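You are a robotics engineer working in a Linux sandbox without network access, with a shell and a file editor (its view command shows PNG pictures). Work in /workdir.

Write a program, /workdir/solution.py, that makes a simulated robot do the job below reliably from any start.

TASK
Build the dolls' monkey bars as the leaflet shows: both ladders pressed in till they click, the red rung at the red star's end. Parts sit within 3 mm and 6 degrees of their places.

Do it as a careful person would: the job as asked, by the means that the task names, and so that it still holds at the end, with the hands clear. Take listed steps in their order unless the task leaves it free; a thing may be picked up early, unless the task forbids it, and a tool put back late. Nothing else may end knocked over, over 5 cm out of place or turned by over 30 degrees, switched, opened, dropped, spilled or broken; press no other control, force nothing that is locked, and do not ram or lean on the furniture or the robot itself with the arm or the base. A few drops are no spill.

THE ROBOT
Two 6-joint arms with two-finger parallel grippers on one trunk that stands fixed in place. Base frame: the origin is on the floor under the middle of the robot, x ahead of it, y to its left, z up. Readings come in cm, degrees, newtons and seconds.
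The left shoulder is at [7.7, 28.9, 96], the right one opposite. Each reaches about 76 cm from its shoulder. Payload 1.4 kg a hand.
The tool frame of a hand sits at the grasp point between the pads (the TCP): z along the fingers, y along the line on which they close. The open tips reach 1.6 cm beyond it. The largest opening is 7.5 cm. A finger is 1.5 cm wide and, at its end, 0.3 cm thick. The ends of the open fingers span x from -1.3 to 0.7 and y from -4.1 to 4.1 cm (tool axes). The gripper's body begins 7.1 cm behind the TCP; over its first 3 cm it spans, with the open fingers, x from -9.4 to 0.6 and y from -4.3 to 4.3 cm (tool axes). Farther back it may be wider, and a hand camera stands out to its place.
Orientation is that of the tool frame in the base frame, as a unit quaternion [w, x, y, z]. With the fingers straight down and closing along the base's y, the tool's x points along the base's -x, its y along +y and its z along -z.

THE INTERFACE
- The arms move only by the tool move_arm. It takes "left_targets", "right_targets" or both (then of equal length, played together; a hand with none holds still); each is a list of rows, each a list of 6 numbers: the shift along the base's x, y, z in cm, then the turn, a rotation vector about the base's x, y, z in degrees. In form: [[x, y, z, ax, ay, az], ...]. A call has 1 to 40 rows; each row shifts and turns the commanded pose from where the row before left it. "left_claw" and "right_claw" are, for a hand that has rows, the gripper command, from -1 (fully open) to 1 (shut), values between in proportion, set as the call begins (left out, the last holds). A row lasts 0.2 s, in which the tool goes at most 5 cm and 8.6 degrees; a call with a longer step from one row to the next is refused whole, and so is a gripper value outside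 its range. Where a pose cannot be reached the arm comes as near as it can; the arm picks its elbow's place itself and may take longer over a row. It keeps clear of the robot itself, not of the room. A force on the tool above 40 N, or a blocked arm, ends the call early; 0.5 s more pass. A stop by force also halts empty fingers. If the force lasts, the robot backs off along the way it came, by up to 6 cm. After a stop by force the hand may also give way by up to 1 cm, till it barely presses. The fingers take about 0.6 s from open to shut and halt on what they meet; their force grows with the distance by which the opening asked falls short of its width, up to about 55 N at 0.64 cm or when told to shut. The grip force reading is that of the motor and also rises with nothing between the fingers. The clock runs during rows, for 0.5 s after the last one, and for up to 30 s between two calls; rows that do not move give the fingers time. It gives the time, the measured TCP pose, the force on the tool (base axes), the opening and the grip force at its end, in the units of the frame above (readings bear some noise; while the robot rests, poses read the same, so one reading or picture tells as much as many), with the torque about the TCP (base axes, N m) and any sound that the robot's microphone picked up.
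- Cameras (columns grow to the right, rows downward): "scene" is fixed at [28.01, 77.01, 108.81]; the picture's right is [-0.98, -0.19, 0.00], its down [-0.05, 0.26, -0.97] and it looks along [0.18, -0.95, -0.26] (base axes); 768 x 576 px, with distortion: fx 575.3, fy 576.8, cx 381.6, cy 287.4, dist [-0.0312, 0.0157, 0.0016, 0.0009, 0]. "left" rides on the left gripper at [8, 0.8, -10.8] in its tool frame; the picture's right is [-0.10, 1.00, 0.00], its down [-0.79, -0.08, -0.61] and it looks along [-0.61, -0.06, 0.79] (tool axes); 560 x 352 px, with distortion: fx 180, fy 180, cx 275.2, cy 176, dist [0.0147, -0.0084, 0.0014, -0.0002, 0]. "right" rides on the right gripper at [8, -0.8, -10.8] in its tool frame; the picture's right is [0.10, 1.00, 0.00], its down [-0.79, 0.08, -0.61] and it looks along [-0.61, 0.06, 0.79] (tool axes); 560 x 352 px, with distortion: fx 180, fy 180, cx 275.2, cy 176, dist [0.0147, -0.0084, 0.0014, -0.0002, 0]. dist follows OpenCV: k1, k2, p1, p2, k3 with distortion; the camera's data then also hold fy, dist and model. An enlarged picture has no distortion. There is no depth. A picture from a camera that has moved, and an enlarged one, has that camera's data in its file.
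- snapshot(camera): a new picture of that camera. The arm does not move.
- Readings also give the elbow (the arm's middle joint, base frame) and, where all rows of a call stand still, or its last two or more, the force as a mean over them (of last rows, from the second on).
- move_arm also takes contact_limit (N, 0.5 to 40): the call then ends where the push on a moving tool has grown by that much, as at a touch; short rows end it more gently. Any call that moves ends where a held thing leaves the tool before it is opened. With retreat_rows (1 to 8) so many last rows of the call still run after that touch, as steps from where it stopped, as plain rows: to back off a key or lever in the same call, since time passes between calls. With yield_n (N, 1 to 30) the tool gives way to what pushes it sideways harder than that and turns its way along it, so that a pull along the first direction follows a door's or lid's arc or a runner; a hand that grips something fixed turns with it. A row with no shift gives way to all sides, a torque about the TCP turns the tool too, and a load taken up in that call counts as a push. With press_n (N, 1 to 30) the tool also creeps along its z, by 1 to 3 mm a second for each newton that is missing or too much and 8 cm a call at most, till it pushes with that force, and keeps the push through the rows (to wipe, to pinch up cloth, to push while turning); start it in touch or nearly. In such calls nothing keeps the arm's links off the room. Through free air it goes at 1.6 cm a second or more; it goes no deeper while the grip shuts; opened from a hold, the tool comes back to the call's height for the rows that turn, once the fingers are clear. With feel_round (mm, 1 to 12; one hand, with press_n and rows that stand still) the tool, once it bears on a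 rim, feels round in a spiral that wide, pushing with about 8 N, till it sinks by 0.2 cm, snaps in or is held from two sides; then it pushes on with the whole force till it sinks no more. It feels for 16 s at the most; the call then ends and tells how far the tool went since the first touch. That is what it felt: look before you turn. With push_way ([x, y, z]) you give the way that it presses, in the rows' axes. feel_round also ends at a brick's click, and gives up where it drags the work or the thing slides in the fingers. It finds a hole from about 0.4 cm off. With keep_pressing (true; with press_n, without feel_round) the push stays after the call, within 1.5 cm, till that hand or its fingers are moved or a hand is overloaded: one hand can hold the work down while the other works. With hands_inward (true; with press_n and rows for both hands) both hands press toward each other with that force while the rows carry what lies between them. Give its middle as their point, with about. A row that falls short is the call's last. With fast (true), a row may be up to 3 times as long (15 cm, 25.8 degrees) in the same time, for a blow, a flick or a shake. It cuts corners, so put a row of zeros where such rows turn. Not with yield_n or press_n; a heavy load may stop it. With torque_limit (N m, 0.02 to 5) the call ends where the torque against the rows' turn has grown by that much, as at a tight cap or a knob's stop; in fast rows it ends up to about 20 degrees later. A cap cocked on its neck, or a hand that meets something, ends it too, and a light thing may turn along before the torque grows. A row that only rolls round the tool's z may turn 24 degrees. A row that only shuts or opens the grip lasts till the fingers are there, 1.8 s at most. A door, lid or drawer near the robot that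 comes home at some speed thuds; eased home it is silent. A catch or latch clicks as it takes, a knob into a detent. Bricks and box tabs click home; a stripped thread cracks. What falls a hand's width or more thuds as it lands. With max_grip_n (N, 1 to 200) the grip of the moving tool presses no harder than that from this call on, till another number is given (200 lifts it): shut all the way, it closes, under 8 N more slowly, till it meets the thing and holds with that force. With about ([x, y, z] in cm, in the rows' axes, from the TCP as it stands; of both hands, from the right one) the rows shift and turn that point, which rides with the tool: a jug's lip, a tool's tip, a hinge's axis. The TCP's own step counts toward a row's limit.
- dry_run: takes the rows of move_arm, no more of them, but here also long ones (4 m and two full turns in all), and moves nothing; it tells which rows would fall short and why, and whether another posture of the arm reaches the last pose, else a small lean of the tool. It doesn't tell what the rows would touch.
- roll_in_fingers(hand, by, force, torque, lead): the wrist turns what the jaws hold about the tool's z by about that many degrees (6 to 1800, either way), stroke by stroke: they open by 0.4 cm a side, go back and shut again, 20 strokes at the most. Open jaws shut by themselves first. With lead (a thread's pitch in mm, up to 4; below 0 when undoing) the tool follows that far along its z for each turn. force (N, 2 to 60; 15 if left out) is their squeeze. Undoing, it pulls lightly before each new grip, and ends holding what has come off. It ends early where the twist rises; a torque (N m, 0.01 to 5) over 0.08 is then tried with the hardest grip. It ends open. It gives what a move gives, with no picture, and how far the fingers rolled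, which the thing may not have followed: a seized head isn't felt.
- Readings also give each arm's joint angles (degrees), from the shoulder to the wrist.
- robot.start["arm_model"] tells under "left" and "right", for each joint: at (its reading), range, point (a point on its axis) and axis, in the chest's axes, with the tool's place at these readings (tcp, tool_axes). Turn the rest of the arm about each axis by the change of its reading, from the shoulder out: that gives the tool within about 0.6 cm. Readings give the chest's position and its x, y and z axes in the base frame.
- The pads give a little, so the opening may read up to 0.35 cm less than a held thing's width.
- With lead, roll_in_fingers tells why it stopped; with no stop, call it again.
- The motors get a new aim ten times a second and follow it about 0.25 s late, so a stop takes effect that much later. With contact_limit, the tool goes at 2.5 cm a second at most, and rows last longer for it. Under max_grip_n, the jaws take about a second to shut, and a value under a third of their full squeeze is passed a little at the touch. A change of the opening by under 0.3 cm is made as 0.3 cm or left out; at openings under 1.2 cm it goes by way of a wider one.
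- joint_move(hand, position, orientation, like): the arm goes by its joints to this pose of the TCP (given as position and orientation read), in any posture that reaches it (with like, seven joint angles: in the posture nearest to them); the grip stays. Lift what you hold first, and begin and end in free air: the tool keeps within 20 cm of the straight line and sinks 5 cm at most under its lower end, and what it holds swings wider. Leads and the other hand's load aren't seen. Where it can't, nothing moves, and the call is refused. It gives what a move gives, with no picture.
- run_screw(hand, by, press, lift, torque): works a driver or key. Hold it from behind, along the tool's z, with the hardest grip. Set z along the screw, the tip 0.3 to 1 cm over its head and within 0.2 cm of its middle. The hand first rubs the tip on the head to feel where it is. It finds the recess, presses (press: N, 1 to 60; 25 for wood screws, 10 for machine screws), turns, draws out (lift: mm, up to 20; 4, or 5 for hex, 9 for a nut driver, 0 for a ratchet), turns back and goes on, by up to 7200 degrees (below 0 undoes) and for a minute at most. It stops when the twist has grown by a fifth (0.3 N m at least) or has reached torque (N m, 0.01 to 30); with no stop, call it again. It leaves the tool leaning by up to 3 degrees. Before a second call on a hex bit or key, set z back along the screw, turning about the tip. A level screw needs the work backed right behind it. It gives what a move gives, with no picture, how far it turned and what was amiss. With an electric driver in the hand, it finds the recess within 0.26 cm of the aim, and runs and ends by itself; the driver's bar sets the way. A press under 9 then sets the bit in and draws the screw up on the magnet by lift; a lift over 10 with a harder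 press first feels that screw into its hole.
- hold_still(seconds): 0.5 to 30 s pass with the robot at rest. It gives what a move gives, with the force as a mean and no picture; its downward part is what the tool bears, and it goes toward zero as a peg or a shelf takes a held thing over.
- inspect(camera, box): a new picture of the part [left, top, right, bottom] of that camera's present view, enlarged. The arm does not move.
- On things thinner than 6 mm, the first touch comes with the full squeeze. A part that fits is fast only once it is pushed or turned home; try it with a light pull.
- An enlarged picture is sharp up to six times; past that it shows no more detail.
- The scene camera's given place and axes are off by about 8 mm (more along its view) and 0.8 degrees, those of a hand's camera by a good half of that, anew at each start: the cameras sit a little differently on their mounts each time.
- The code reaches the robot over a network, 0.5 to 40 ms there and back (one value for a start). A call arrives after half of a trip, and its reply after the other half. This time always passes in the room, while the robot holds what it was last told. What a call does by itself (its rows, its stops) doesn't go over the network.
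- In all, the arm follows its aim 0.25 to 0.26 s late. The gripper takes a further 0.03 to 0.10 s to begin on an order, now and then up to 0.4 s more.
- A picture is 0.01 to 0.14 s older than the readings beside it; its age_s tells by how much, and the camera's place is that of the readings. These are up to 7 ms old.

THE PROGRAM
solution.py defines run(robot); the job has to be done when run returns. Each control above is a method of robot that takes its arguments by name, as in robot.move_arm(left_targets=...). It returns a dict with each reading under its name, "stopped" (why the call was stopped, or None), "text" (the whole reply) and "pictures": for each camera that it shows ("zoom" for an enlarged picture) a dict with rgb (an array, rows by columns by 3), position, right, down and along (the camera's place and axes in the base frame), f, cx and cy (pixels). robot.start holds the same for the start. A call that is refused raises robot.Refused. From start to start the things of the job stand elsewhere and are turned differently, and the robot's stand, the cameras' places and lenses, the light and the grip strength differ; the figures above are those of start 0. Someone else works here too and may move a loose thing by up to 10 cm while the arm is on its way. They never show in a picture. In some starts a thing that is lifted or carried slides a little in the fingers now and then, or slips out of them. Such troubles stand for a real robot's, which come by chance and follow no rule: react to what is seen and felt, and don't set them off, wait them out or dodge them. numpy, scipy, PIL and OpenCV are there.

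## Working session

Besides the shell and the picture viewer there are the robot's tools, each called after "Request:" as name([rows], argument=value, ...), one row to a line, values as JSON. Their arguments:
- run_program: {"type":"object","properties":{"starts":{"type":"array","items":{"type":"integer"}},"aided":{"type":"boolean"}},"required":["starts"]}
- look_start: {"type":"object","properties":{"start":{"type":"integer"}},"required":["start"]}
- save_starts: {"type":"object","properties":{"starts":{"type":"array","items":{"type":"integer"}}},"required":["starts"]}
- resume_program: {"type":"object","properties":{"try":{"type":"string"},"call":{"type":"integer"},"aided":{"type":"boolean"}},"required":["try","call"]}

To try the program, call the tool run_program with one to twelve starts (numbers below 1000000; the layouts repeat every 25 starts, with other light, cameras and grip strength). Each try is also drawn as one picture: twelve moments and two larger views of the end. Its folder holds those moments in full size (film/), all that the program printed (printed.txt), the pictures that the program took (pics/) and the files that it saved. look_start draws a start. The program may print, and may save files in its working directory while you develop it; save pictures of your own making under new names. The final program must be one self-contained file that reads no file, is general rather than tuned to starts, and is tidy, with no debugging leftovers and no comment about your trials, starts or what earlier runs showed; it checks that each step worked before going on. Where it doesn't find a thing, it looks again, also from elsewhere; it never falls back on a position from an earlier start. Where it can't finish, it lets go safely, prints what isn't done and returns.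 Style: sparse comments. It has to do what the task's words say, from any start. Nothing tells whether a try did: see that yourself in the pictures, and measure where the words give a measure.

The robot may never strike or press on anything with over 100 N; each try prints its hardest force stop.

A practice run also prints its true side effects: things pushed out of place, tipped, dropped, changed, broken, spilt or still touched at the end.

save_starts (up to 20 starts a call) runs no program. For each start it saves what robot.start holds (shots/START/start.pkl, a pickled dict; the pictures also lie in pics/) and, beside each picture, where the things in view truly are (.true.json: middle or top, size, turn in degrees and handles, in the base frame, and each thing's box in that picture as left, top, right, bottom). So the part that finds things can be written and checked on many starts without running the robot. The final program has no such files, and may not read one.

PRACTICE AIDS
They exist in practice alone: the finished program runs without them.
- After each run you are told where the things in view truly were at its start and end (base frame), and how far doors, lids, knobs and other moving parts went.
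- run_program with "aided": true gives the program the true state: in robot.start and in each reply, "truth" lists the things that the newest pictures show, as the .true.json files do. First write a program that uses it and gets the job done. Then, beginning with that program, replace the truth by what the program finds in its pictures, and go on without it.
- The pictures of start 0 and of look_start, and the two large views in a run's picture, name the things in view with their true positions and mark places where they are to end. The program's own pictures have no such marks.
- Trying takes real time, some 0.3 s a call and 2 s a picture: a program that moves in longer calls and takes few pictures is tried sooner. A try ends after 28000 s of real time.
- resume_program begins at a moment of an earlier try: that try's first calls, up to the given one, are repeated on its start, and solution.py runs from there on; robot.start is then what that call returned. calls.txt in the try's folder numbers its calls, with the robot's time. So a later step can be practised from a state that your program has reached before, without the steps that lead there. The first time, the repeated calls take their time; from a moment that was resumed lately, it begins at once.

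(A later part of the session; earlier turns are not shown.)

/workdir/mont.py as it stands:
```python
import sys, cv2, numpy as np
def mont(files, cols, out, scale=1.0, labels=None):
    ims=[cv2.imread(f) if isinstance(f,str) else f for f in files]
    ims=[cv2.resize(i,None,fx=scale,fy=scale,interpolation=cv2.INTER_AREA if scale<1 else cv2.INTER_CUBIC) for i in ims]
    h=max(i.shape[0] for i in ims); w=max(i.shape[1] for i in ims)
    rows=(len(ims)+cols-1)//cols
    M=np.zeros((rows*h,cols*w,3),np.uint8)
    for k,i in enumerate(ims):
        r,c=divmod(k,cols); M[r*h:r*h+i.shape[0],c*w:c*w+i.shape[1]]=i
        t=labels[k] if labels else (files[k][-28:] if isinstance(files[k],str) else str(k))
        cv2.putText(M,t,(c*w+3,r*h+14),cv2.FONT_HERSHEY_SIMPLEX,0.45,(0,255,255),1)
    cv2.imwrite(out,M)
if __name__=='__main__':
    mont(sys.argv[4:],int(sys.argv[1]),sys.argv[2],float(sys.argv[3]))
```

```bash
cd /workdir && cat src/c_see.py shapes_dev.py dev.py
```

```text
# ---------------------------------------------------------------- pictures

def ramp(x, low, high):
    return np.clip((x - low) / (high - low), 0, 1)


HUES = {'purple': (290, 30, 0.22), 'tan': (38, 20, 0.2), 'red': (358, 13, 0.45), 'orange': (25, 10, 0.5),
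        'yellow': (46, 10, 0.55), 'green': (100, 32, 0.4), 'blue': (219, 18, 0.55)}


def likeness(rgb, colour):
    """How well colours (0..1, any leading shape) fit a named colour, from 0 to 1."""
    flat = np.ascontiguousarray(rgb, np.float32).reshape(-1, 1, 3)
    hue, sat, val = cv2.cvtColor(flat, cv2.COLOR_RGB2HSV).reshape(-1, 3).T
    if colour == 'white':
        cool = (flat[:, 0, 2] - flat[:, 0, 0]) / (val + 0.02)
        score = ramp(sat, 0.34, 0.24) * ramp(cool, 0.2, 0.1) * ramp(val, 0.2, 0.33)
    elif colour == 'dark':
        score = ramp(sat, 0.45, 0.3) * ramp(val, 0.5, 0.35)
    else:
        centre, width, least = HUES[colour]
        off = np.abs((hue - centre + 180) % 360 - 180)
        score = ramp(off, width * 1.3, width * 0.8) * ramp(sat, least * 0.75, least * 1.15) * ramp(val, 0.06, 0.14)
    return score.reshape(np.shape(rgb)[:-1])


class View:
    """An undistorted picture with its camera."""

    def __init__(self, picture, T=None):
        self.rgb = picture['rgb'].astype(np.float32) / 255
        self.f, self.centre = picture['f'], np.array([picture['cx'], picture['cy']])
        self.T = camera_pose(picture) if T is None else T
        self.size = np.array(self.rgb.shape[1::-1])
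        self.covers = []

    def project(self, points):
        c = (np.asarray(points) - self.T[:3, 3]) @ self.T[:3, :3]
        return c[..., :2] / np.maximum(c[..., 2:], 0.5) * self.f + self.centre, c[..., 2]

    def rays(self, uv):
        n = (np.asarray(uv, float) - self.centre) / self.f
        return np.concatenate([n, np.ones_like(n[..., :1])], -1) @ self.T[:3, :3].T

    def on_level(self, uv, z):
        d = self.rays(uv)
        return self.T[:3, 3] + d * (z - self.T[2, 3]) / np.minimum(d[..., 2:], -1e-3)

    def within(self, uv, margin=2):
        return np.all((uv > margin) & (uv < self.size - 1 - margin), -1)

    def sample(self, uv, image=None):
        uv = np.asarray(uv, np.float32)
        image = self.rgb if image is None else image
        flat = uv.reshape(-1, 2)
        padded = np.zeros((-(-len(flat) // 1024) * 1024, 2), np.float32)
        padded[:len(flat)] = flat
        out = cv2.remap(image, padded.reshape(-1, 1024, 2), None, cv2.INTER_LINEAR, borderMode=cv2.BORDER_REPLICATE)
        return out.reshape(-1, *image.shape[2:])[:len(flat)].reshape(*uv.shape[:-1], *image.shape[2:])

    def silhouette(self, shape, T, mask=None):
        mask = np.zeros(self.rgb.shape[:2], np.uint8) if mask is None else mask
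        uv, depth = self.project(apply(T, shape.points))
        for piece in shape.pieces:
            front = piece[depth[piece] > 1]
            if len(front) > 2:
                hull = cv2.convexHull(np.round(np.clip(uv[front], -2e4, 2e4) * 8).astype(np.int32))
                cv2.fillConvexPoly(mask, hull, 1, shift=3)
        return mask


def camera_pose(picture):
    axes = np.column_stack([picture['right'], picture['down'], picture['along']])
    return pose(picture['position'], Rotation.from_matrix(axes).as_matrix())


def blocked(eye, points, boxes):
    """Which sight lines from the eye to the points pass through one of the boxes (low and high corners)."""
    d = (points - eye)[:, None]
    d = np.where(np.abs(d) < 1e-9, 1e-9, d)
    a, b = (boxes[:, 0] - eye) / d, (boxes[:, 1] - eye) / d
    enter, leave = np.minimum(a, b).max(-1), np.maximum(a, b).min(-1)
    return ((enter < leave) & (leave > 0) & (enter < 1 - 0.12 / np.linalg.norm(d, axis=-1))).any(1)


def contour(shape, T, view, others=(), spacing=4.0):
    """Visible outline samples: corner indices, blend between them, outward normals and the kind of each."""
    uv, depth = view.project(apply(T, shape.points))
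    eye = apply(inv(T), view.T[:3, 3])
    loops = [(piece[cv2.convexHull(uv[piece].astype(np.float32), returnPoints=False)[:, 0]], 0)
             for piece in shape.pieces if depth[piece].min() > 1]
    loops += [(loop, kind) for loop, facing, kind in shape.marks
              if depth[loop].min() > 1 and unit(eye - shape.points[loop[0]]) @ facing > 0.12]
    found = []
    for loop, kind in loops:
        after = np.roll(loop, -1)
        edges = uv[after] - uv[loop]
        lengths = np.linalg.norm(edges, axis=1) + 1e-9
        ends = np.cumsum(lengths)
        at = np.arange(spacing / 2, min(ends[-1], 6000), spacing)
        k = np.searchsorted(ends, at)
        sense = np.sign(np.sum(uv[loop, 0] * edges[:, 1] - uv[loop, 1] * edges[:, 0]))
        t = 1 - (ends[k] - at) / lengths[k]
        t = t * depth[loop[k]] / (t * depth[loop[k]] + (1 - t) * depth[after[k]])
        normal = sense * edges[k][:, ::-1] * [1, -1] / lengths[k, None]
        found.append(np.column_stack([loop[k], after[k], t, normal, np.full(len(k), kind)]))
    if not found:
        return np.zeros((0, 6))
    found = np.vstack(found)
    local = shape.between(found)
    world = apply(T, local)
    at = view.project(world)[0]
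    keep = view.within(at, 4)
    found, local, world, at = found[keep], local[keep], world[keep], at[keep]
    if not len(found):
        return found
    own = view.silhouette(shape, T)
    outer = found[:, 5] == 0
    keep = np.where(outer, view.sample(at + 2.2 * found[:, 3:5], own) == 0, ~blocked(eye, local, shape.cores))
    if shape.bare is not None:
        keep &= ~shape.bare(local)
    for cover in view.covers:
        keep &= view.sample(at, cover) == 0
    for other, place in others:
        back = inv(place)
        keep &= ~blocked(apply(back, view.T[:3, 3]), apply(back, world), other.boxes)
    return found[keep]


def edge_offsets(shape, view, at, normals, kinds, reach):
    """For each outline sample: up to three likely edges along its normal, and their strengths."""
    steps = np.arange(-reach - 3, reach + 4, dtype=np.float32)
    along = normals[:, ::-1] * [1, -1]
    line = at[:, None] + steps[:, None] * normals[:, None]
    colours = sum(view.sample(line + k * along[:, None]) for k in (-1.3, 0, 1.3)) / 3
    slope = np.linalg.norm(ndimage.gaussian_filter1d(colours, 0.8, axis=1, order=1), axis=-1)
    inner, outer = colours[:, :-6] * 0.5 + colours[:, 1:-5] * 0.5, colours[:, 6:] * 0.5 + colours[:, 5:-1] * 0.5
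    fit = np.zeros(inner.shape[:2])
    for kind in np.unique(kinds):
        m = kinds == kind
        fit[m] = shape.tests[int(kind)](inner[m], outer[m])
    before, here, after = slope[:, 2:-4], slope[:, 3:-3], slope[:, 4:-2]
    valid = (here > before) & (here >= after) & view.within(line[:, 3:-3])
    strength = np.where(valid, fit * ramp(here, 0.006, 0.035) * (0.75 + np.minimum(here, 0.25)), 0)
    offsets = steps[3:-3] + 0.5 * (before - after) / np.minimum(before - 2 * here + after, -1e-9)
    best = np.argsort(-strength, axis=1)[:, :3]
    return np.take_along_axis(offsets, best, 1), np.take_along_axis(strength, best, 1)


def measure(shape, T, view, others, reach, spacing=4.0):
    samples = contour(shape, T, view, others, spacing)
    if len(samples) < 3:
        return None
    local, normals = shape.between(samples), samples[:, 3:5]
    at = view.project(apply(T, local))[0]
    offsets, strengths = edge_offsets(shape, view, at, normals, samples[:, 5], reach)
    return dict(view=view, samples=samples, local=local, normals=normals, strengths=strengths,
                edges=offsets + np.sum(at * normals, 1, keepdims=True))


def residuals(m, T, width):
    """Distances to the likeliest edges, their weights, and their change with the pose's shift and turn."""
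    view, world = m['view'], apply(T, m['local'])
    at, depth = view.project(world)
    off = m['edges'] - np.sum(at * m['normals'], 1, keepdims=True)
    weights = m['strengths'] / (1 + (off / width) ** 2) ** 2
    k = weights.argmax(1)[:, None]
    inward = -np.sum(m['normals'] * (at - view.centre), 1, keepdims=True)
    g = np.hstack([m['normals'] * view.f, inward]) / depth[:, None] @ view.T[:3, :3].T
    J = np.hstack([g, np.radians(np.cross(world - T[:3, 3], g))])
    return np.take_along_axis(off, k, 1)[:, 0], np.take_along_axis(weights, k, 1)[:, 0], J


class Fit:
    """A fitted pose, with the share of its outline that was found and its uncertainty."""

    def __init__(self, T, share=0.0, count=0, info=None):
        self.T, self.share, self.count = T, share, count
        self.info = np.eye(6) * 1e-4 if info is None else info

    def doubt(self, point=None):
        """Standard deviations along the axes of a point's place (cm)."""
        arm = np.zeros(3) if point is None else self.T[:3, :3] @ point
        J = np.hstack([np.eye(3), np.radians(np.cross(np.eye(3), arm)).T])
        return np.sqrt(np.diag(J @ np.linalg.inv(self.info) @ J.T))


def spread(shifts, turns, R=None):
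    """Information matrix of a pose known within these shifts and turns, along the axes R."""
    R = np.eye(3) if R is None else R[:3, :3]
    B = np.kron(np.eye(2), R)
    return B @ np.diag(1 / np.r_[np.ones(3) * shifts, np.ones(3) * turns] ** 2) @ B.T


def fit_pose(shape, T, views, prior, others=(), reaches=(14, 8, 4, 3), anchor=None):
    anchor = T if anchor is None else anchor
    info, found = prior, []
    for reach in reaches:
        found = [m for m in (measure(shape, T, v, others, reach, 4.0 if reach < 6 else 6.0) for v in views) if m]
        if not found:
            return Fit(T)
        for width in np.geomspace(reach * 0.8, max(reach * 0.25, 0.9), 5):
            info, pull = prior.copy(), prior @ gap(T, anchor)
            for m in found:
                off, weights, J = residuals(m, T, width)
                weights = weights / (1.5 * width) ** 2
                info += J.T @ (J * weights[:, None])
                pull += J.T @ (off * weights)
            T = moved(T, np.linalg.solve(info, pull))
    hits = np.concatenate([(np.abs(off) < 1.3) & (weights > 0.04)
                           for off, weights, _ in (residuals(m, T, 1.5) for m in found)])
    return Fit(T, hits.mean(), int(hits.sum()), info)
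class Shape:
    """A part as a union of convex pieces, with painted or cut loops on its faces."""

    def __init__(self, colour, pieces, marks=(), bare=None, test=None):
        self.colour, self.bare = colour, bare
        clouds = list(pieces) + [loop for loop, _, _ in marks]
        self.points = np.vstack(clouds)
        ends = np.cumsum([len(c) for c in clouds])
        spans = [np.arange(e - len(c), e) for c, e in zip(clouds, ends)]
        self.pieces = spans[:len(pieces)]
        self.tests = [test or solid(colour)] + [t for _, _, t in marks]
        self.marks = [(s, np.asarray(m[1], float), k + 1) for k, (s, m) in enumerate(zip(spans[len(pieces):], marks))]
        self.boxes = np.array([[p.min(0) - 0.05, p.max(0) + 0.05] for p in pieces])
        self.cores = self.boxes + [[0.07], [-0.07]]

    def between(self, samples):
        t = samples[:, 2:3]
        return self.points[samples[:, 0].astype(int)] * (1 - t) + self.points[samples[:, 1].astype(int)] * t


def solid(colour):
    return lambda inner, outer: likeness(inner, colour) * (1 - 0.85 * likeness(outer, colour))


def white_edge(inner, outer):
    return likeness(inner, 'white') * (0.35 + 0.65 * ramp(inner.sum(-1) - outer.sum(-1), -0.05, 0.1))


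def pale_spot(inner, outer):
    return likeness(outer, 'tan') * ramp(inner[..., 2] - outer[..., 2], 0.02, 0.08)


def red_spot(inner, outer):
    return likeness(outer, 'tan') * ramp(outer[..., 1] - inner[..., 1], 0.05, 0.15)


def hollow(inner, outer):
    return ramp((outer.sum(-1) - inner.sum(-1)) / (outer.sum(-1) + 0.1), 0.08, 0.25)


BALL = unit(np.array([v for v in itertools.product((0, 0.5, 1), repeat=3) if max(v) == 1]))


def block(x, y, z, radius):
    """Corner points of a box with rounded edges."""
    ends = np.array([x, y, z], float)
    return np.vstack([ends[[0, 1, 2], k] + (2 * np.array(k) - 1) * radius * (BALL - 1)
                      for k in itertools.product((0, 1), repeat=3)])


def circle(radius, z=0.0, x=0.0, y=0.0, squash=1.0, n=32):
    a = np.linspace(0, 2 * np.pi, n, endpoint=False)
    return np.column_stack([x + radius * squash * np.cos(a), y + radius * np.sin(a), np.full(n, z)])


def lathe(profile, x=0.0, y=0.0):
    return np.vstack([circle(radius, z, x, y) for z, radius in profile])


def base_shape(p):
    rim = [(-p['T'], -p['e']), (-p['T'] + 0.3 * p['e'], -0.3 * p['e']), (-p['T'] + p['e'], 0), (-p['e'], 0), (-0.3 * p['e'], -0.3 * p['e']), (0, -p['e'])]
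    plate = np.vstack([lathe([(z, p['R'] + d) for z, d in rim], sx * (p['W'] - p['R']), sy * (p['L'] - p['R']))
                       for sx in (-1, 1) for sy in (-1, 1)])
    sockets = [block((-p['sw'], p['sw']), (s * p['S'] - p['st'], s * p['S'] + p['st']), (-0.2, p['sh']), p['sr']) for s in (-1, 1)]
    dots = [(circle(p['da'], 0, p['dx'] * (-1) ** (k + 1)+p['dx0'], p['dy'] * (k - 2.5)+p['dy0'], p['db'] / p['da']), EZ, pale_spot) for k in range(6)]
    a = np.radians(np.add.outer(np.arange(5) * 72, [-p['ta'], 0, p['ta'], 36]).ravel()+p['rot'])
    r = np.tile([p['rs'], p['ro'], p['rs'], p['ri']], 5)
    star = np.column_stack([p['cx'] + r * np.cos(a), p['cy'] + r * np.sin(a), 0 * a])
    mouths = [(np.array([[x * p['mw'], s * p['S'] + y * p['mt'], p['sh']-p['md']] for x, y in ((-1, -1), (1, -1), (1, 1), (-1, 1))]), EZ, hollow) for s in (-1, 1)]
    return Shape('tan', [plate] + sockets, dots + [(star, EZ, red_spot)] + mouths)
BASE_P=dict(T=0.7,e=0.15,R=2.3,W=5.8,L=14.0,sw=2.8,st=1.0,S=10.2,sh=1.2,sr=0.12,da=0.8,db=0.46,dx=0.8,dy=2.24,dx0=0,dy0=-1.5,ro=2.05,rs=1.95,ta=4,rot=0,ri=1.0,cx=-3.2,cy=6.0,mw=2.44,mt=0.63,md=0.03)


def ladder_shape(p):
    t, w, r = (-p['t'], p['t']), p['w'], p['r']
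    stiles = [block(sorted((s * w, s * p['wi'])), t, (p['z0'], p['z1']), r) for s in (-1, 1)]
    levels = [(p['z0'], p['w0'])] + [(p['w0'] + k * p['pitch'] + p['wh'], p['w0'] + (k + 1) * p['pitch']) for k in range(3)] + [(p['w0'] + 3 * p['pitch'] + p['wh'], p['z1'])]
    bars = [block((-w, w), t, z, r) for z in levels]
    pegs = [lathe([(p['z1'] - 0.3, p['pr']), (p['H'] - p['pc'], p['pr']), (p['H'], p['pt'])], s * p['px']) for s in (-1, 1)]
    tab = np.vstack([block((-p['tw'], p['tw']), (-p['tt'], p['tt']), (p['tc'], p['z0'] + 0.3), 0.05),block((-p['tw']+p['td'], p['tw']-p['td']), (-p['tt']+p['td'], p['tt']-p['td']), (0, 0.3), 0.05)])
    def bare(q):
        k=(q[:,2]-p['w0'])%p['pitch']
        return (np.abs(q[:,0])>p['wi']-0.55)&(np.abs(q[:,0])<p['wi']+0.2)&(q[:,2]>p['w0']-0.2)&(q[:,2]<p['z1']-0.6)&((k<0.55)|(k>p['wh']-0.55))
    return Shape('purple', stiles + bars + pegs + [tab],bare=bare)
LADDER_P=dict(t=0.6,w=3.65,wi=2.65,r=0.15,z0=1.3,z1=13.9,w0=2.3,pitch=2.83,wh=2.2,pr=0.42,pc=0.2,pt=0.3,H=15.9,px=3.05,tw=2.4,tt=0.42,tc=0.2,td=0.1)


def rail_shape(p):
    y = (-p['t'], p['t'])
    pieces = [block((-p['S'], p['S']), y, (-p['h'], p['nf']), p['r'])]
    for k in range(-3, 3):
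        a, b = k * p['pitch'] + (p['nw'] if k > -3 else 0), (k + 1) * p['pitch'] - (p['nw'] if k < 2 else 0)
        pieces.append(np.vstack([block((a, b), y, (-p['h'], p['h'] - p['ch']), p['r']), block((a + p['cw'], b - p['cw']), y, (0, p['h']), p['r'])]))
    pieces += [lathe([(-p['H'], p['R'] - p['rr']), (-p['H'] + p['rr'], p['R']), (p['H'] - p['rr'], p['R']), (p['H'], p['R'] - p['rr'])], s * p['S']) for s in (-1, 1)]
    holes = [(circle(p['hr'] if up>0 else p['hb'], up * p['H'], s * p['S']), up * EZ, hollow) for s in (-1, 1) for up in (-1, 1)]
    return Shape('white', pieces, holes, test=white_edge)
RAIL_P=dict(t=0.55,S=10.2,h=0.9,nf=0.1,r=0.08,pitch=3.4,nw=0.38,ch=0.22,cw=0.12,H=0.9,R=0.9,rr=0.04,hr=0.52,hb=0.52)


def rung_shape(p, colour):
    pieces = [lathe([(-p['b1'], p['n']), (-p['b0'], p['R']), (p['b0'], p['R']), (p['b1'], p['n'])]), lathe([(-4, p['n']), (4, p['n'])])]
    pieces += [lathe([(s * p['k0'], p['n']), (s * p['k1'], p['K']), (s * p['k2'], p['K']), (s * p['L'], p['ke'])]) for s in (-1, 1)]
    return Shape(colour, [q[:, [2, 0, 1]] for q in pieces])
RUNG_P=dict(b0=2.05,b1=2.25,n=0.31,R=0.6,k0=3.75,k1=4.0,k2=4.25,K=0.6,L=4.5,ke=0.4)


def dark_edge(inner, outer):
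    return likeness(inner, 'dark') * ramp(outer.sum(-1) - inner.sum(-1), 0.05, 0.3)


def finger_shape(p, opening):
    pieces = []
    for s in (-1, 1):
        def sec(z, xm, gap, t, tm, xp=0.65):
            return [[xp, s * (opening / 2 + gap+p['ch']), z], [xp-0.1, s * (opening / 2 + gap), z],[xp, s * (opening / 2 + t), z], [xm, s * (opening / 2 + gap), z], [xm, s * (opening / 2 + tm), z]]
        a=sec(1.6,p['x0']+.1,p['g0']+.03,p['t0']-.04,p['t0']-.04,0.55);a2=sec(1.5,p['x0'],p['g0'],p['t0'],p['t0']);b=sec(p['z1'],p['x1'],p['g1'],p['t1'],p['t1']);c=sec(-3.5,p['x2'],p['g2'],p['t2'],p['t2'])
        pieces += [np.array(a+a2+b), np.array(b+c)]
    return Shape('dark', pieces, test=dark_edge, bare=lambda q: q[:,2]<-3.3)
FINGER_P=dict(x0=-0.65,g0=0,t0=0.3,z1=-1.1,x1=-2.7,g1=0.03,t1=0.7,x2=-4.6,g2=0.06,t2=1.6,ch=0.08)
for f in ('src/a_kin.py','src/c_see.py','shapes_dev.py'): exec(open(f).read())
import pickle,time
from mont import mont
np.set_printoptions(precision=3,suppress=True,linewidth=170)
def draw(view,items,scale=1):
    im=np.ascontiguousarray((view.rgb[...,::-1]*255).astype('u1'))
    im=cv2.resize(im,None,fx=scale,fy=scale,interpolation=cv2.INTER_CUBIC)
    for shape,T,others in items:
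        m=measure(shape,T,view,others,3)
        if not m: continue
        off,w,_=residuals(m,T,1.5);at=view.project(apply(T,m['local']))[0]
        for a,o,ww in zip(at,off,w):
            cv2.circle(im,tuple(np.round(((a+.5)*scale-.5)*8).astype(int)),6,(0,255,0) if abs(o)<1.3 and ww>.04 else (0,0,255),-1,cv2.LINE_AA,3)
    return im
def bundle(make,P,free,groups,iters=6,reach=4,hold=0.3):
    # groups: list of [T, views, others]
    for it in range(iters):
        sh=make(P);n=len(free);N=n+6*len(groups);A=np.zeros((N,N));b=np.zeros(N);allr=[]
        ds=[(make({**P,k:P[k]+1e-4}).points-sh.points)/1e-4 for k in free]
        for gi,g in enumerate(groups):
            g[0]=fit_pose(sh,g[0],g[1],spread(2,5),g[2],(reach,)).T
            for v in g[1]:
                m=measure(sh,g[0],v,g[2],reach)
                if not m: continue
                off,w,J=residuals(m,g[0],1.5 if it>iters/2 else 3);s=m['samples'];t=s[:,2:3]
                F=np.zeros((len(off),N));F[:,n+6*gi:n+6*gi+6]=J
                for k,d in enumerate(ds):
                    F[:,k]=np.sum(((d[s[:,0].astype(int)]*(1-t)+d[s[:,1].astype(int)]*t)@g[0][:3,:3].T)*J[:,:3],1)
                A+=F.T@(F*w[:,None]);b+=F.T@(off*w);allr.append(off[w>.05])
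        A+=np.diag([1/hold**2*4]*n+[1e-2]*(N-n));x=np.linalg.solve(A,b)
        for k,d in zip(free,x): P[k]+=d
        for gi,g in enumerate(groups): g[0]=moved(g[0],x[n+6*gi:n+6*gi+6])
    sd=np.sqrt(np.diag(np.linalg.inv(A)))[:n];r=np.concatenate(allr)
    print('rms',np.sqrt(np.mean(r**2)),'med',np.median(np.abs(r)),len(r));print(' '.join(f'{k}={P[k]:.3f}({s:.3f})' for k,s in zip(free,sd)))
def groups_of(L,tags):
    G=[]
    for i,e in enumerate(L):
        if e['tag'] not in tags: continue
        if G and G[-1][0]==e['cam'] and np.allclose(L[G[-1][1][0]]['pic']['position'],e['pic']['position'],atol=.1): G[-1][1].append(i)
        else: G.append([e['cam'],[i]])
    return [g[1] for g in G]
def search(sh,T,views,shifts,turns,n=30,others=(),seed=0):
    rng=np.random.default_rng(seed);best=None
    for k in range(n):
        T0=moved(T,np.r_[rng.normal(size=3)*shifts,rng.normal(size=3)*turns]*(k>0))
        f=fit_pose(sh,T0,views[:1],spread(1,3),others,(30,20,12,6,3))
        if best is None or f.count*f.share>best.count*best.share: best=f
        if f.share>.8: break
    return fit_pose(sh,best.T,views,spread(1,3),others,(12,6,3))
```

```bash
cd /workdir && cat exp/base.py exp/e3.py cal3.py an2.py show.py mont.py
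```

```text
import pickle
class Dev:
    def __init__(s, robot):
        s.r=robot; s.last=robot.start; s.log=[]
        s.k={h:Kinematics(robot.start['arm_model'][h],np.array([0,0,96.])) for h in HANDS}
        s.cmd={h:s.T(h) for h in HANDS}
    def T(s,h):
        w,x,y,z=s.last[h+'_orientation']
        return pose(s.last[h+'_position'],Rotation.from_quat([x,y,z,w]).as_matrix())
    def q(s,h): return s.k[h].from_reading(s.last[h+'_joint angles'])
    def rows(s,h,Ts,**kw):
        rows=[];c=s.cmd[h]
        for T in Ts: rows.append(gap(c,T).tolist());c=T
        for i in range(0,len(rows),40):
            s.last=s.r.move_arm(**{h+'_targets':rows[i:i+40]},**kw)
            if s.last['stopped']:
                print('STOP',s.last['stopped']); c=s.T(h); break
        s.cmd[h]=c
    def line(s,h,T,step=3,**kw):
        d=gap(s.cmd[h],T);n=max(1,math.ceil(np.linalg.norm(d[:3])/step),math.ceil(np.linalg.norm(d[3:])/6))
        s.rows(h,[moved(s.cmd[h],d*(i+1)/n) for i in range(n)],**kw)
    def joint(s,h,T,**kw):
        k=s.k[h];a=k.inverse(s.cmd[h]);b=k.inverse(T)
        if a is None: a=s.q(h)
        if b is None: print('unreachable',T[:3,3]); return False
        n=1
        while True:
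            Ts=[s.cmd[h]]+[k.forward(a+(b-a)*(i+1)/n) for i in range(n)]
            d=np.array([apart(p,q) for p,q in zip(Ts,Ts[1:])])
            if d[:,0].max()<4 and d[:,1].max()<8: break
            n+=1
        s.rows(h,Ts[1:],**kw); return True
    def shot(s,cam,box=None,tag=None):
        p=s.r.snapshot(camera=cam)['pictures'][cam] if box is None else s.r.inspect(camera=cam,box=[int(b) for b in box])['pictures']['zoom']
        s.log.append(dict(cam=cam,tag=tag,pic=p,read={k:v for k,v in s.last.items() if k not in('pictures','text')},cmd={h:s.cmd[h].copy() for h in HANDS}))
        return p
    def zoom_on(s,cam,P,size,tag=None):
        if cam=='scene': p=s.r.start['pictures']['scene'];C=p['position'];R=np.array([p['right'],p['down'],p['along']]);W,H=768,576
        else:
            p=s.r.start['pictures'][cam];W,H=560,352
            w,x,y,z=s.r.start[cam+'_orientation'];T0=pose(s.r.start[cam+'_position'],Rotation.from_quat([x,y,z,w]).as_matrix())
            M=s.T(cam)@inv(T0)@pose(p['position'],np.array([p['right'],p['down'],p['along']]).T);C=M[:3,3];R=M[:3,:3].T
        X=R@(np.array(P)-C);u=X[0]/X[2]*p['f']+p['cx'];v=X[1]/X[2]*p['f']+p['cy'];w=min(W/2,size/2/X[2]*p['f']);hh=w*H/W
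        u=np.clip(u,w,W-w);v=np.clip(v,hh,H-hh)
        return s.shot(cam,[u-w,v-hh,u+w,v+hh],tag)
    def save(s,name='log.pkl'): pickle.dump(s.log,open(name,'wb'))
np.set_printoptions(precision=2,suppress=True,linewidth=170)
def run(robot):
    D=Dev(robot);h='left';k=D.k[h];rec=[]
    def note(tag): rec.append((tag,D.cmd[h].copy(),{a:v for a,v in D.last.items() if a not in('pictures','text')}))
    def claw(v):
        D.line(h,D.cmd[h],**{h+'_claw':v});D.line(h,D.cmd[h]);print('claw',v,D.last[h+'_gripper_width'],D.last[h+'_grip_force'],D.last['t'])
    for b in (11,-79):
        D.joint(h,reaching((38,20,92),b,0))
        D.zoom_on('scene',D.T(h)[:3,3]+[0,0,13],44,'hand');D.zoom_on('scene',D.T(h)[:3,3]+[0,0,2],15,'hand')
    claw(-.3)
    D.zoom_on('scene',D.T(h)[:3,3]+[0,0,13],44,'hand');D.zoom_on('scene',D.T(h)[:3,3]+[0,0,2],15,'hand')
    D.joint(h,reaching((45,0,90),0,10))
    D.joint(h,reaching((52,0,80),0,10))
    for v in (-1,-.5,0,.3,.7,1):
        claw(v);D.shot(h,[0,0,560,352],'fing');D.shot(h,[175,120,375,245],'fing')
    D.joint(h,reaching((45,0,90),0,10))
    for lean,p in ((40,(47,5,77)),):
        D.joint(h,reaching(p,0,lean));note('above')
        for i in range(34):
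            D.line(h,moved(D.cmd[h],np.array([0,0,-.3])));D.line(h,D.cmd[h]);note('press')
            f=D.last[h+'_wrist_force'];print(gap(D.T(h),D.cmd[h]),D.T(h)[:3,3],f,D.last[h+'_wrist_torque'],k.inverse(D.cmd[h])-D.q(h))
            if f[2]>22 or D.last['stopped']: break
        D.zoom_on('scene',D.T(h)[:3,3]+[-5,0,4],30,'hand')
        D.line(h,reaching((47,5,85),0,lean),step=1)
    D.save();pickle.dump(rec,open('rec.pkl','wb'))
exec(open('dev.py').read())
from scipy.optimize import least_squares
L=pickle.load(open('runs/005_start0/log.pkl','rb'));d=pickle.load(open('shots/0/start.pkl','rb'))
K={h:Kinematics(d['arm_model'][h],np.array([0,0,96.])) for h in HANDS}
P,obs=pickle.load(open('cal_base.pkl','rb'))
def rd(r,h):
    w,x,y,z=r[h+'_orientation'];return pose(r[h+'_position'],Rotation.from_quat([x,y,z,w]).as_matrix())
data={h:[] for h in HANDS}
for ids,T in obs:
    e=L[ids[0]];h=e['cam']
    if h=='scene' or ids[0] in(24,68): continue
    C=camera_pose(e['pic']);M=inv(rd(e['read'],h))@C
    q=K[h].inverse(rd(e['read'],h));qc=K[h].inverse(e['cmd'][h])
    data[h].append((q,inv(C)@T,M,qc-q))
    print(h,q,qc-q,M[:3,3])
for name in ('const','flex','lash'):
  def res(x,show=False):
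    B=pose((x[0],x[1],74.75))@turn(z=x[2]);out=[]
    for k,h in enumerate(HANDS):
        y=x[3+k*24:3+k*24+24]
        for q,O,M,dq in data[h]:
            qq=q+y[:6]
            if name!='const':
                F=K[h].frames(q);tip=apply(F[4],[-4.4,0,-10])
                ax=[F[0][:3,1],F[1][:3,1],F[2][:3,1],F[3][:3,0]]
                for j in range(4): qq[j+1]+=y[12+j]*(np.cross(tip-F[j][:3,3],-EZ)@ax[j])/30
            if name=='lash': qq=qq+y[18:24]*np.tanh(dq/.15)
            C=K[h].forward(qq)@moved(M,y[6:12]);g=gap(B,C@O);out+=list(g*[10,10,10,5,5,5])
            if show: print('  ',g)
        out+=list(y[:6]/4)+list(y[6:9]/.3)+list(y[9:12]/.3)+list(y[12:]/1.5)
    return np.array(out)
  x=least_squares(res,np.r_[56.5,0,0,np.zeros(48)]).x
  print(name,x[:3],np.sum(res(x)**2));print(x[3:].reshape(8,6))
  if name!='flex':res(x,True)
exec(open('dev.py').read())
import sys
np.set_printoptions(precision=2,suppress=True,linewidth=220)
rec=pickle.load(open(sys.argv[1],'rb'));d=pickle.load(open('shots/0/start.pkl','rb'));h='right'
k=Kinematics(d['arm_model'][h],np.array([0,0,96.]))
def est(r):
    q=k.from_reading(r[h+'_joint angles']);w,x,y,z=r[h+'_orientation'];T=pose(r[h+'_position'],Rotation.from_quat([x,y,z,w]).as_matrix())
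    def f(p):
        F=k.frames(p);return np.r_[(p-q)/.03,gap(T,F[4])/([.01]*3+[.04]*3),(F[1][:3,3]-r[h+'_elbow'])/.01]
    J=np.array([(f(q+e*.01)-f(q))/.01 for e in np.eye(6)]).T
    p=q-np.linalg.lstsq(J,f(q),rcond=None)[0];return p,np.linalg.norm(f(p))
Q=np.array([est(r[2])[0] for r in rec]);C=np.array([k.inverse(r[1]) for r in rec]);print('chi',np.mean([est(r[2])[1] for r in rec]))
for j in range(6):
    m=[i for i,r in enumerate(rec) if r[0]==('step',j)]
    print(j,'q ',np.round((Q[m,j]-C[1,j])*100).astype(int));print('  err',np.round((C[m,j]-Q[m,j])*100).astype(int));print('  others drift',Q[m].std(0))
for i,r in enumerate(rec):
    if r[0][0]=='dither' or r[0]=='hold': print(r[0],C[i]-Q[i],gap(k.forward(Q[i]),k.forward(C[i]))[:3])
print('-----')
def jac(q):
    F=k.frames(q);P=F[4][:3,3]
    ax=[EZ,F[0][:3,1],F[1][:3,1],F[2][:3,1],F[3][:3,0],F[3][:3,2]];pt=[k.foot,F[0][:3,3],F[1][:3,3],F[2][:3,3],F[3][:3,3],F[3][:3,3]]
    return np.array([np.r_[np.cross(a,P-p)/100,a] for a,p in zip(ax,pt)]).T
tau=np.array([jac(q).T@np.r_[r[2][h+'_wrist_force'],r[2][h+'_wrist_torque']] for q,r in zip(Q,rec)])
for j in range(6):
    e=np.radians(C[1:,j]-Q[1:,j]);A=np.c_[e,np.ones_like(e)];x=np.linalg.lstsq(A,tau[1:,j],rcond=None)[0]
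    print(j,x,'res',np.std(A@x-tau[1:,j]),'tau sd',tau[1:,j].std(), 'corr',np.corrcoef(e,tau[1:,j])[0,1])
print(rec[0][2]['t'],[r[2]['chest position'] for r in rec[:6]])
print(rec[-1][2])
import pickle,sys,cv2,numpy as np
from mont import mont
L=pickle.load(open(sys.argv[1],'rb'))
if len(sys.argv)==2:
    print(' '.join(f"{i}:{e['cam'][0]}-{e['tag']}" for i,e in enumerate(L)))
else:
    idx=[int(i) for i in sys.argv[4:]]
    mont([np.ascontiguousarray(L[i]['pic']['rgb'][...,::-1]) for i in idx],int(sys.argv[2]),'v/a.png',float(sys.argv[3]),[f"{i} {L[i]['cam']} {L[i]['tag']}" for i in idx])
import sys, cv2, numpy as np
def mont(files, cols, out, scale=1.0, labels=None):
    ims=[cv2.imread(f) if isinstance(f,str) else f for f in files]
    ims=[cv2.resize(i,None,fx=scale,fy=scale,interpolation=cv2.INTER_AREA if scale<1 else cv2.INTER_CUBIC) for i in ims]
    h=max(i.shape[0] for i in ims); w=max(i.shape[1] for i in ims)
    rows=(len(ims)+cols-1)//cols
    M=np.zeros((rows*h,cols*w,3),np.uint8)
    for k,i in enumerate(ims):
        r,c=divmod(k,cols); M[r*h:r*h+i.shape[0],c*w:c*w+i.shape[1]]=i
        t=labels[k] if labels else (files[k][-28:] if isinstance(files[k],str) else str(k))
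        cv2.putText(M,t,(c*w+3,r*h+14),cv2.FONT_HERSHEY_SIMPLEX,0.45,(0,255,255),1)
    cv2.imwrite(out,M)
if __name__=='__main__':
    mont(sys.argv[4:],int(sys.argv[1]),sys.argv[2],float(sys.argv[3]))
```

View /workdir/start0/pics/000_scene.png

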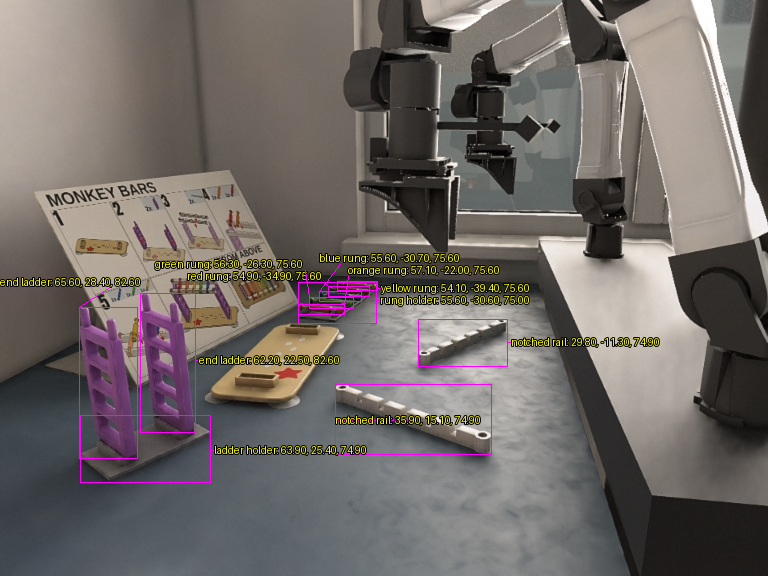

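```bash
cd /workdir && python3 show.py runs/005_start0/log.pkl && python3 show.py runs/008_start0/log.pkl && cat shots/0/pics/*scene*.true.json | head -c 5000; ls shots/0/pics; cat t.py
```

```text
0:s-base 1:s-base 2:s-base 3:s-lad 4:s-lad 5:s-lad 6:s-rail 7:l-full 8:l-base 9:l-sock 10:l-sock 11:l-full 12:l-base 13:l-sock 14:l-sock 15:l-full 16:l-base 17:l-sock 18:l-sock 19:l-full 20:l-base 21:l-full 22:l-base 23:l-full 24:l-base 25:l-full 26:l-base 27:l-sock 28:l-sock 29:l-full 30:l-lad 31:l-lad 32:l-lad 33:l-full 34:l-lad 35:l-lad 36:l-lad 37:l-full 38:l-lad 39:l-lad 40:l-lad 41:l-full 42:l-rail 43:l-rail 44:l-rail 45:l-rail 46:l-full 47:l-rail 48:l-rail 49:l-rail 50:l-rail 51:r-full 52:r-base 53:r-sock 54:r-sock 55:r-full 56:r-base 57:r-sock 58:r-sock 59:r-full 60:r-base 61:r-sock 62:r-sock 63:r-full 64:r-base 65:r-full 66:r-base 67:r-full 68:r-base 69:r-full 70:r-base 71:r-sock 72:r-sock 73:r-full 74:r-base 75:s-hand 76:r-full 77:r-rung 78:r-rung 79:r-full 80:r-rung
0:s-hand 1:s-hand 2:s-hand 3:s-hand 4:s-hand 5:s-hand 6:l-fing 7:l-fing 8:l-fing 9:l-fing 10:l-fing 11:l-fing 12:l-fing 13:l-fing 14:l-fing 15:l-fing 16:l-fing 17:l-fing 18:s-hand
{"time_s": 0.0, "things": [{"name": "notched rail", "centre": [35.9, 15.1, 74.9], "size": [22.2, 1.8, 1.8], "yaw": -27.0, "tilt": 0, "foot_top_z": [74.0, 75.8], "box": [335, 384, 491, 454]}, {"name": "notched rail", "centre": [29.8, -11.3, 74.9], "size": [22.2, 1.8, 1.8], "yaw": -125.0, "tilt": 0, "foot_top_z": [74.0, 75.8], "box": [418, 319, 507, 366]}, {"name": "red rung", "centre": [54.9, -34.9, 75.6], "size": [1.2, 9.0, 1.2], "yaw": -100.0, "tilt": 11, "foot_top_z": [74.9, 76.4], "box": [328, 286, 369, 296]}, {"name": "orange rung", "centre": [57.1, -22.0, 75.6], "size": [1.2, 9.0, 1.2], "yaw": -100.0, "tilt": 11, "foot_top_z":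 [74.9, 76.4], "box": [298, 304, 344, 314]}, {"name": "yellow rung", "centre": [54.1, -39.4, 75.6], "size": [1.2, 9.0, 1.2], "yaw": -100.0, "tilt": 11, "foot_top_z": [74.9, 76.4], "box": [337, 281, 377, 290]}, {"name": "green rung", "centre": [56.3, -26.3, 75.6], "size": [1.2, 9.0, 1.2], "yaw": -100.0, "tilt": 11, "foot_top_z": [74.9, 76.4], "box": [309, 297, 353, 308]}, {"name": "blue rung", "centre": [55.6, -30.7, 75.6], "size": [1.2, 9.0, 1.2], "yaw": -100.0, "tilt": 11, "foot_top_z": [74.9, 76.4], "box": [319, 291, 361, 301]}, {"name": "end ladder", "centre": [65.6, 28.4, 82.6], "size": [1.2, 7.3, 15.9], "yaw": -120.0, "tilt": 0, "foot_top_z": [74.7, 90.6], "box": [79, 307, 137, 458]}, {"name": "end ladder", "centre": [62.2, 22.5, 82.6], "size": [1.2, 7.3, 15.9], "yaw": -120.0, "tilt": 0, "foot_top_z": [74.7, 90.6], "box": [140, 293, 195, 432]}, {"name": "ladder holder", "centre": [63.9, 25.4, 74.9], "size": [12.0, 7.0, 1.8], "yaw": -120.0, "tilt": 0, "foot_top_z": [74.0, 75.8], "box": [80, 415, 210, 482]}, {"name": "rung holder", "centre": [55.6, -30.6, 75.0], "size": [21.5, 7.5, 2.0], "yaw": -100.0, "tilt": 0, "foot_top_z": [74.0, 76.0], "box": [298, 282, 376, 323]}]}000_left.json
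000_left.png
000_left.true.json
000_right.json
000_right.png
000_right.true.json
000_scene.json
000_scene.png
000_scene.true.json
exec(open('dev.py').read())
def rd(r,h):
    w,x,y,z=r[h+'_orientation'];return pose(r[h+'_position'],Rotation.from_quat([x,y,z,w]).as_matrix())
L=pickle.load(open('runs/008_start0/log.pkl','rb'))
ids=[7,9,11,13,15]
V=[View(L[i]['pic'],inv(rd(L[i]['read'],'left'))@camera_pose(L[i]['pic'])) for i in ids];W=[L[i]['read']['left_gripper_width'] for i in ids]
P=dict(FINGER_P);T=np.eye(4);free=[k for k in P if k not in('x0','ch')]
for it in range(14):
    n=len(free);A=np.zeros((n+6,n+6));b=np.zeros(n+6);R=[]
    for v,w in zip(V,W):
        sh=finger_shape(P,w);m=measure(sh,T,v,(),30 if it<4 else 10 if it<8 else 4);off,wt,J=residuals(m,T,20 if it<4 else 5 if it<8 else 1.5);s=m['samples'];t=s[:,2:3]
        F=np.zeros((len(off),n+6));F[:,n:]=J
        for k,key in enumerate(free):
            d=(finger_shape({**P,key:P[key]+1e-4},w).points-sh.points)/1e-4
            F[:,k]=np.sum(((d[s[:,0].astype(int)]*(1-t)+d[s[:,1].astype(int)]*t)@T[:3,:3].T)*J[:,:3],1)
        A+=F.T@(F*wt[:,None]);b+=F.T@(off*wt);R+=list(off[wt>.05])
    pr=np.diag([1/.05**2*(100 if it<6 else 1)]*n+[1]*3+[1/.1**2]*3);A+=pr;b+=pr@np.r_[[FINGER_P[k]-P[k] for k in free],gap(T,np.eye(4))]
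    x=np.linalg.solve(A,b);T=moved(T,x[n:])
    for k,d in zip(free,x):P[k]+=d
print({k:round(float(v),3) for k,v in P.items()},gap(np.eye(4),T),np.std(R),len(R))
print('camera in tool',(inv(T)@V[0].T)[:3,3],'given',V[0].T[:3,3])
mont([draw(v,[(finger_shape(P,w),T,())]) for v,w in zip(V[::2],W[::2])],3,'v/a.png')
L2=pickle.load(open('runs/005_start0/log.pkl','rb'))
for h,i in(('left',8),('right',52)):
    v=View(L2[i]['pic'],inv(rd(L2[i]['read'],h))@camera_pose(L2[i]['pic']));f=fit_pose(finger_shape(P,7.5),np.eye(4),[v],spread(.5,.4),(),(25,14,8,4,3));print(h,(inv(f.T)@v.T)[:3,3],v.T[:3,3],rotvec(f.T),f.share,f.doubt())
d=pickle.load(open('shots/0/start.pkl','rb'));h='left';k=Kinematics(d['arm_model'][h],np.array([0,0,96.]))
rec=pickle.load(open('runs/008_start0/rec.pkl','rb'))[7:]
def jac(q):
    F=k.frames(q);P=F[4][:3,3]
    ax=[EZ,F[0][:3,1],F[1][:3,1],F[2][:3,1],F[3][:3,0],F[3][:3,2]];pt=[k.foot,F[0][:3,3],F[1][:3,3],F[2][:3,3],F[3][:3,3],F[3][:3,3]]
    return np.array([np.r_[np.cross(a,P-p)/100,a] for a,p in zip(ax,pt)]).T
Q=np.array([k.from_reading(r[2][h+'_joint angles']) for r in rec]);C=np.array([k.inverse(r[1]) for r in rec])
tau=np.array([jac(q).T@np.r_[r[2][h+'_wrist_force'],r[2][h+'_wrist_torque']] for q,r in zip(Q,rec)])
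for j in range(6):
    e=np.radians(C[:,j]-Q[:,j]);x=np.polyfit(e,tau[:,j],1);print(j,x,tau[-1,j],np.degrees(e[-1]))
def tri(obs):
    A=np.zeros((3,3));b=np.zeros(3)
    for s,uv in obs:
        v=View(pickle.load(open(f'shots/{s}/start.pkl','rb'))['pictures']['scene']);r=unit(v.rays(np.array(uv,float)));M=np.eye(3)-np.outer(r,r);A+=M;b+=M@v.T[:3,3]
    return np.linalg.solve(A,b)
print('slab top',tri([(0,(652,497)),(6,(548,476)),(7,(511,517)),(13,(470,338)),(18,(317,535))]),'bottom',tri([(6,(542,527)),(13,(465,373)),(24,(588,520))]))
print([ (pickle.load(open(f'shots/{s}/start.pkl','rb'))['pictures']['scene']['position']) for s in (0,)])
```

```bash
cd /workdir && python3 show.py runs/005_start0/log.pkl 3 0.9 7 29 30 41 42 43 51 76 77 78 79 80
```

```text
(no output)
```

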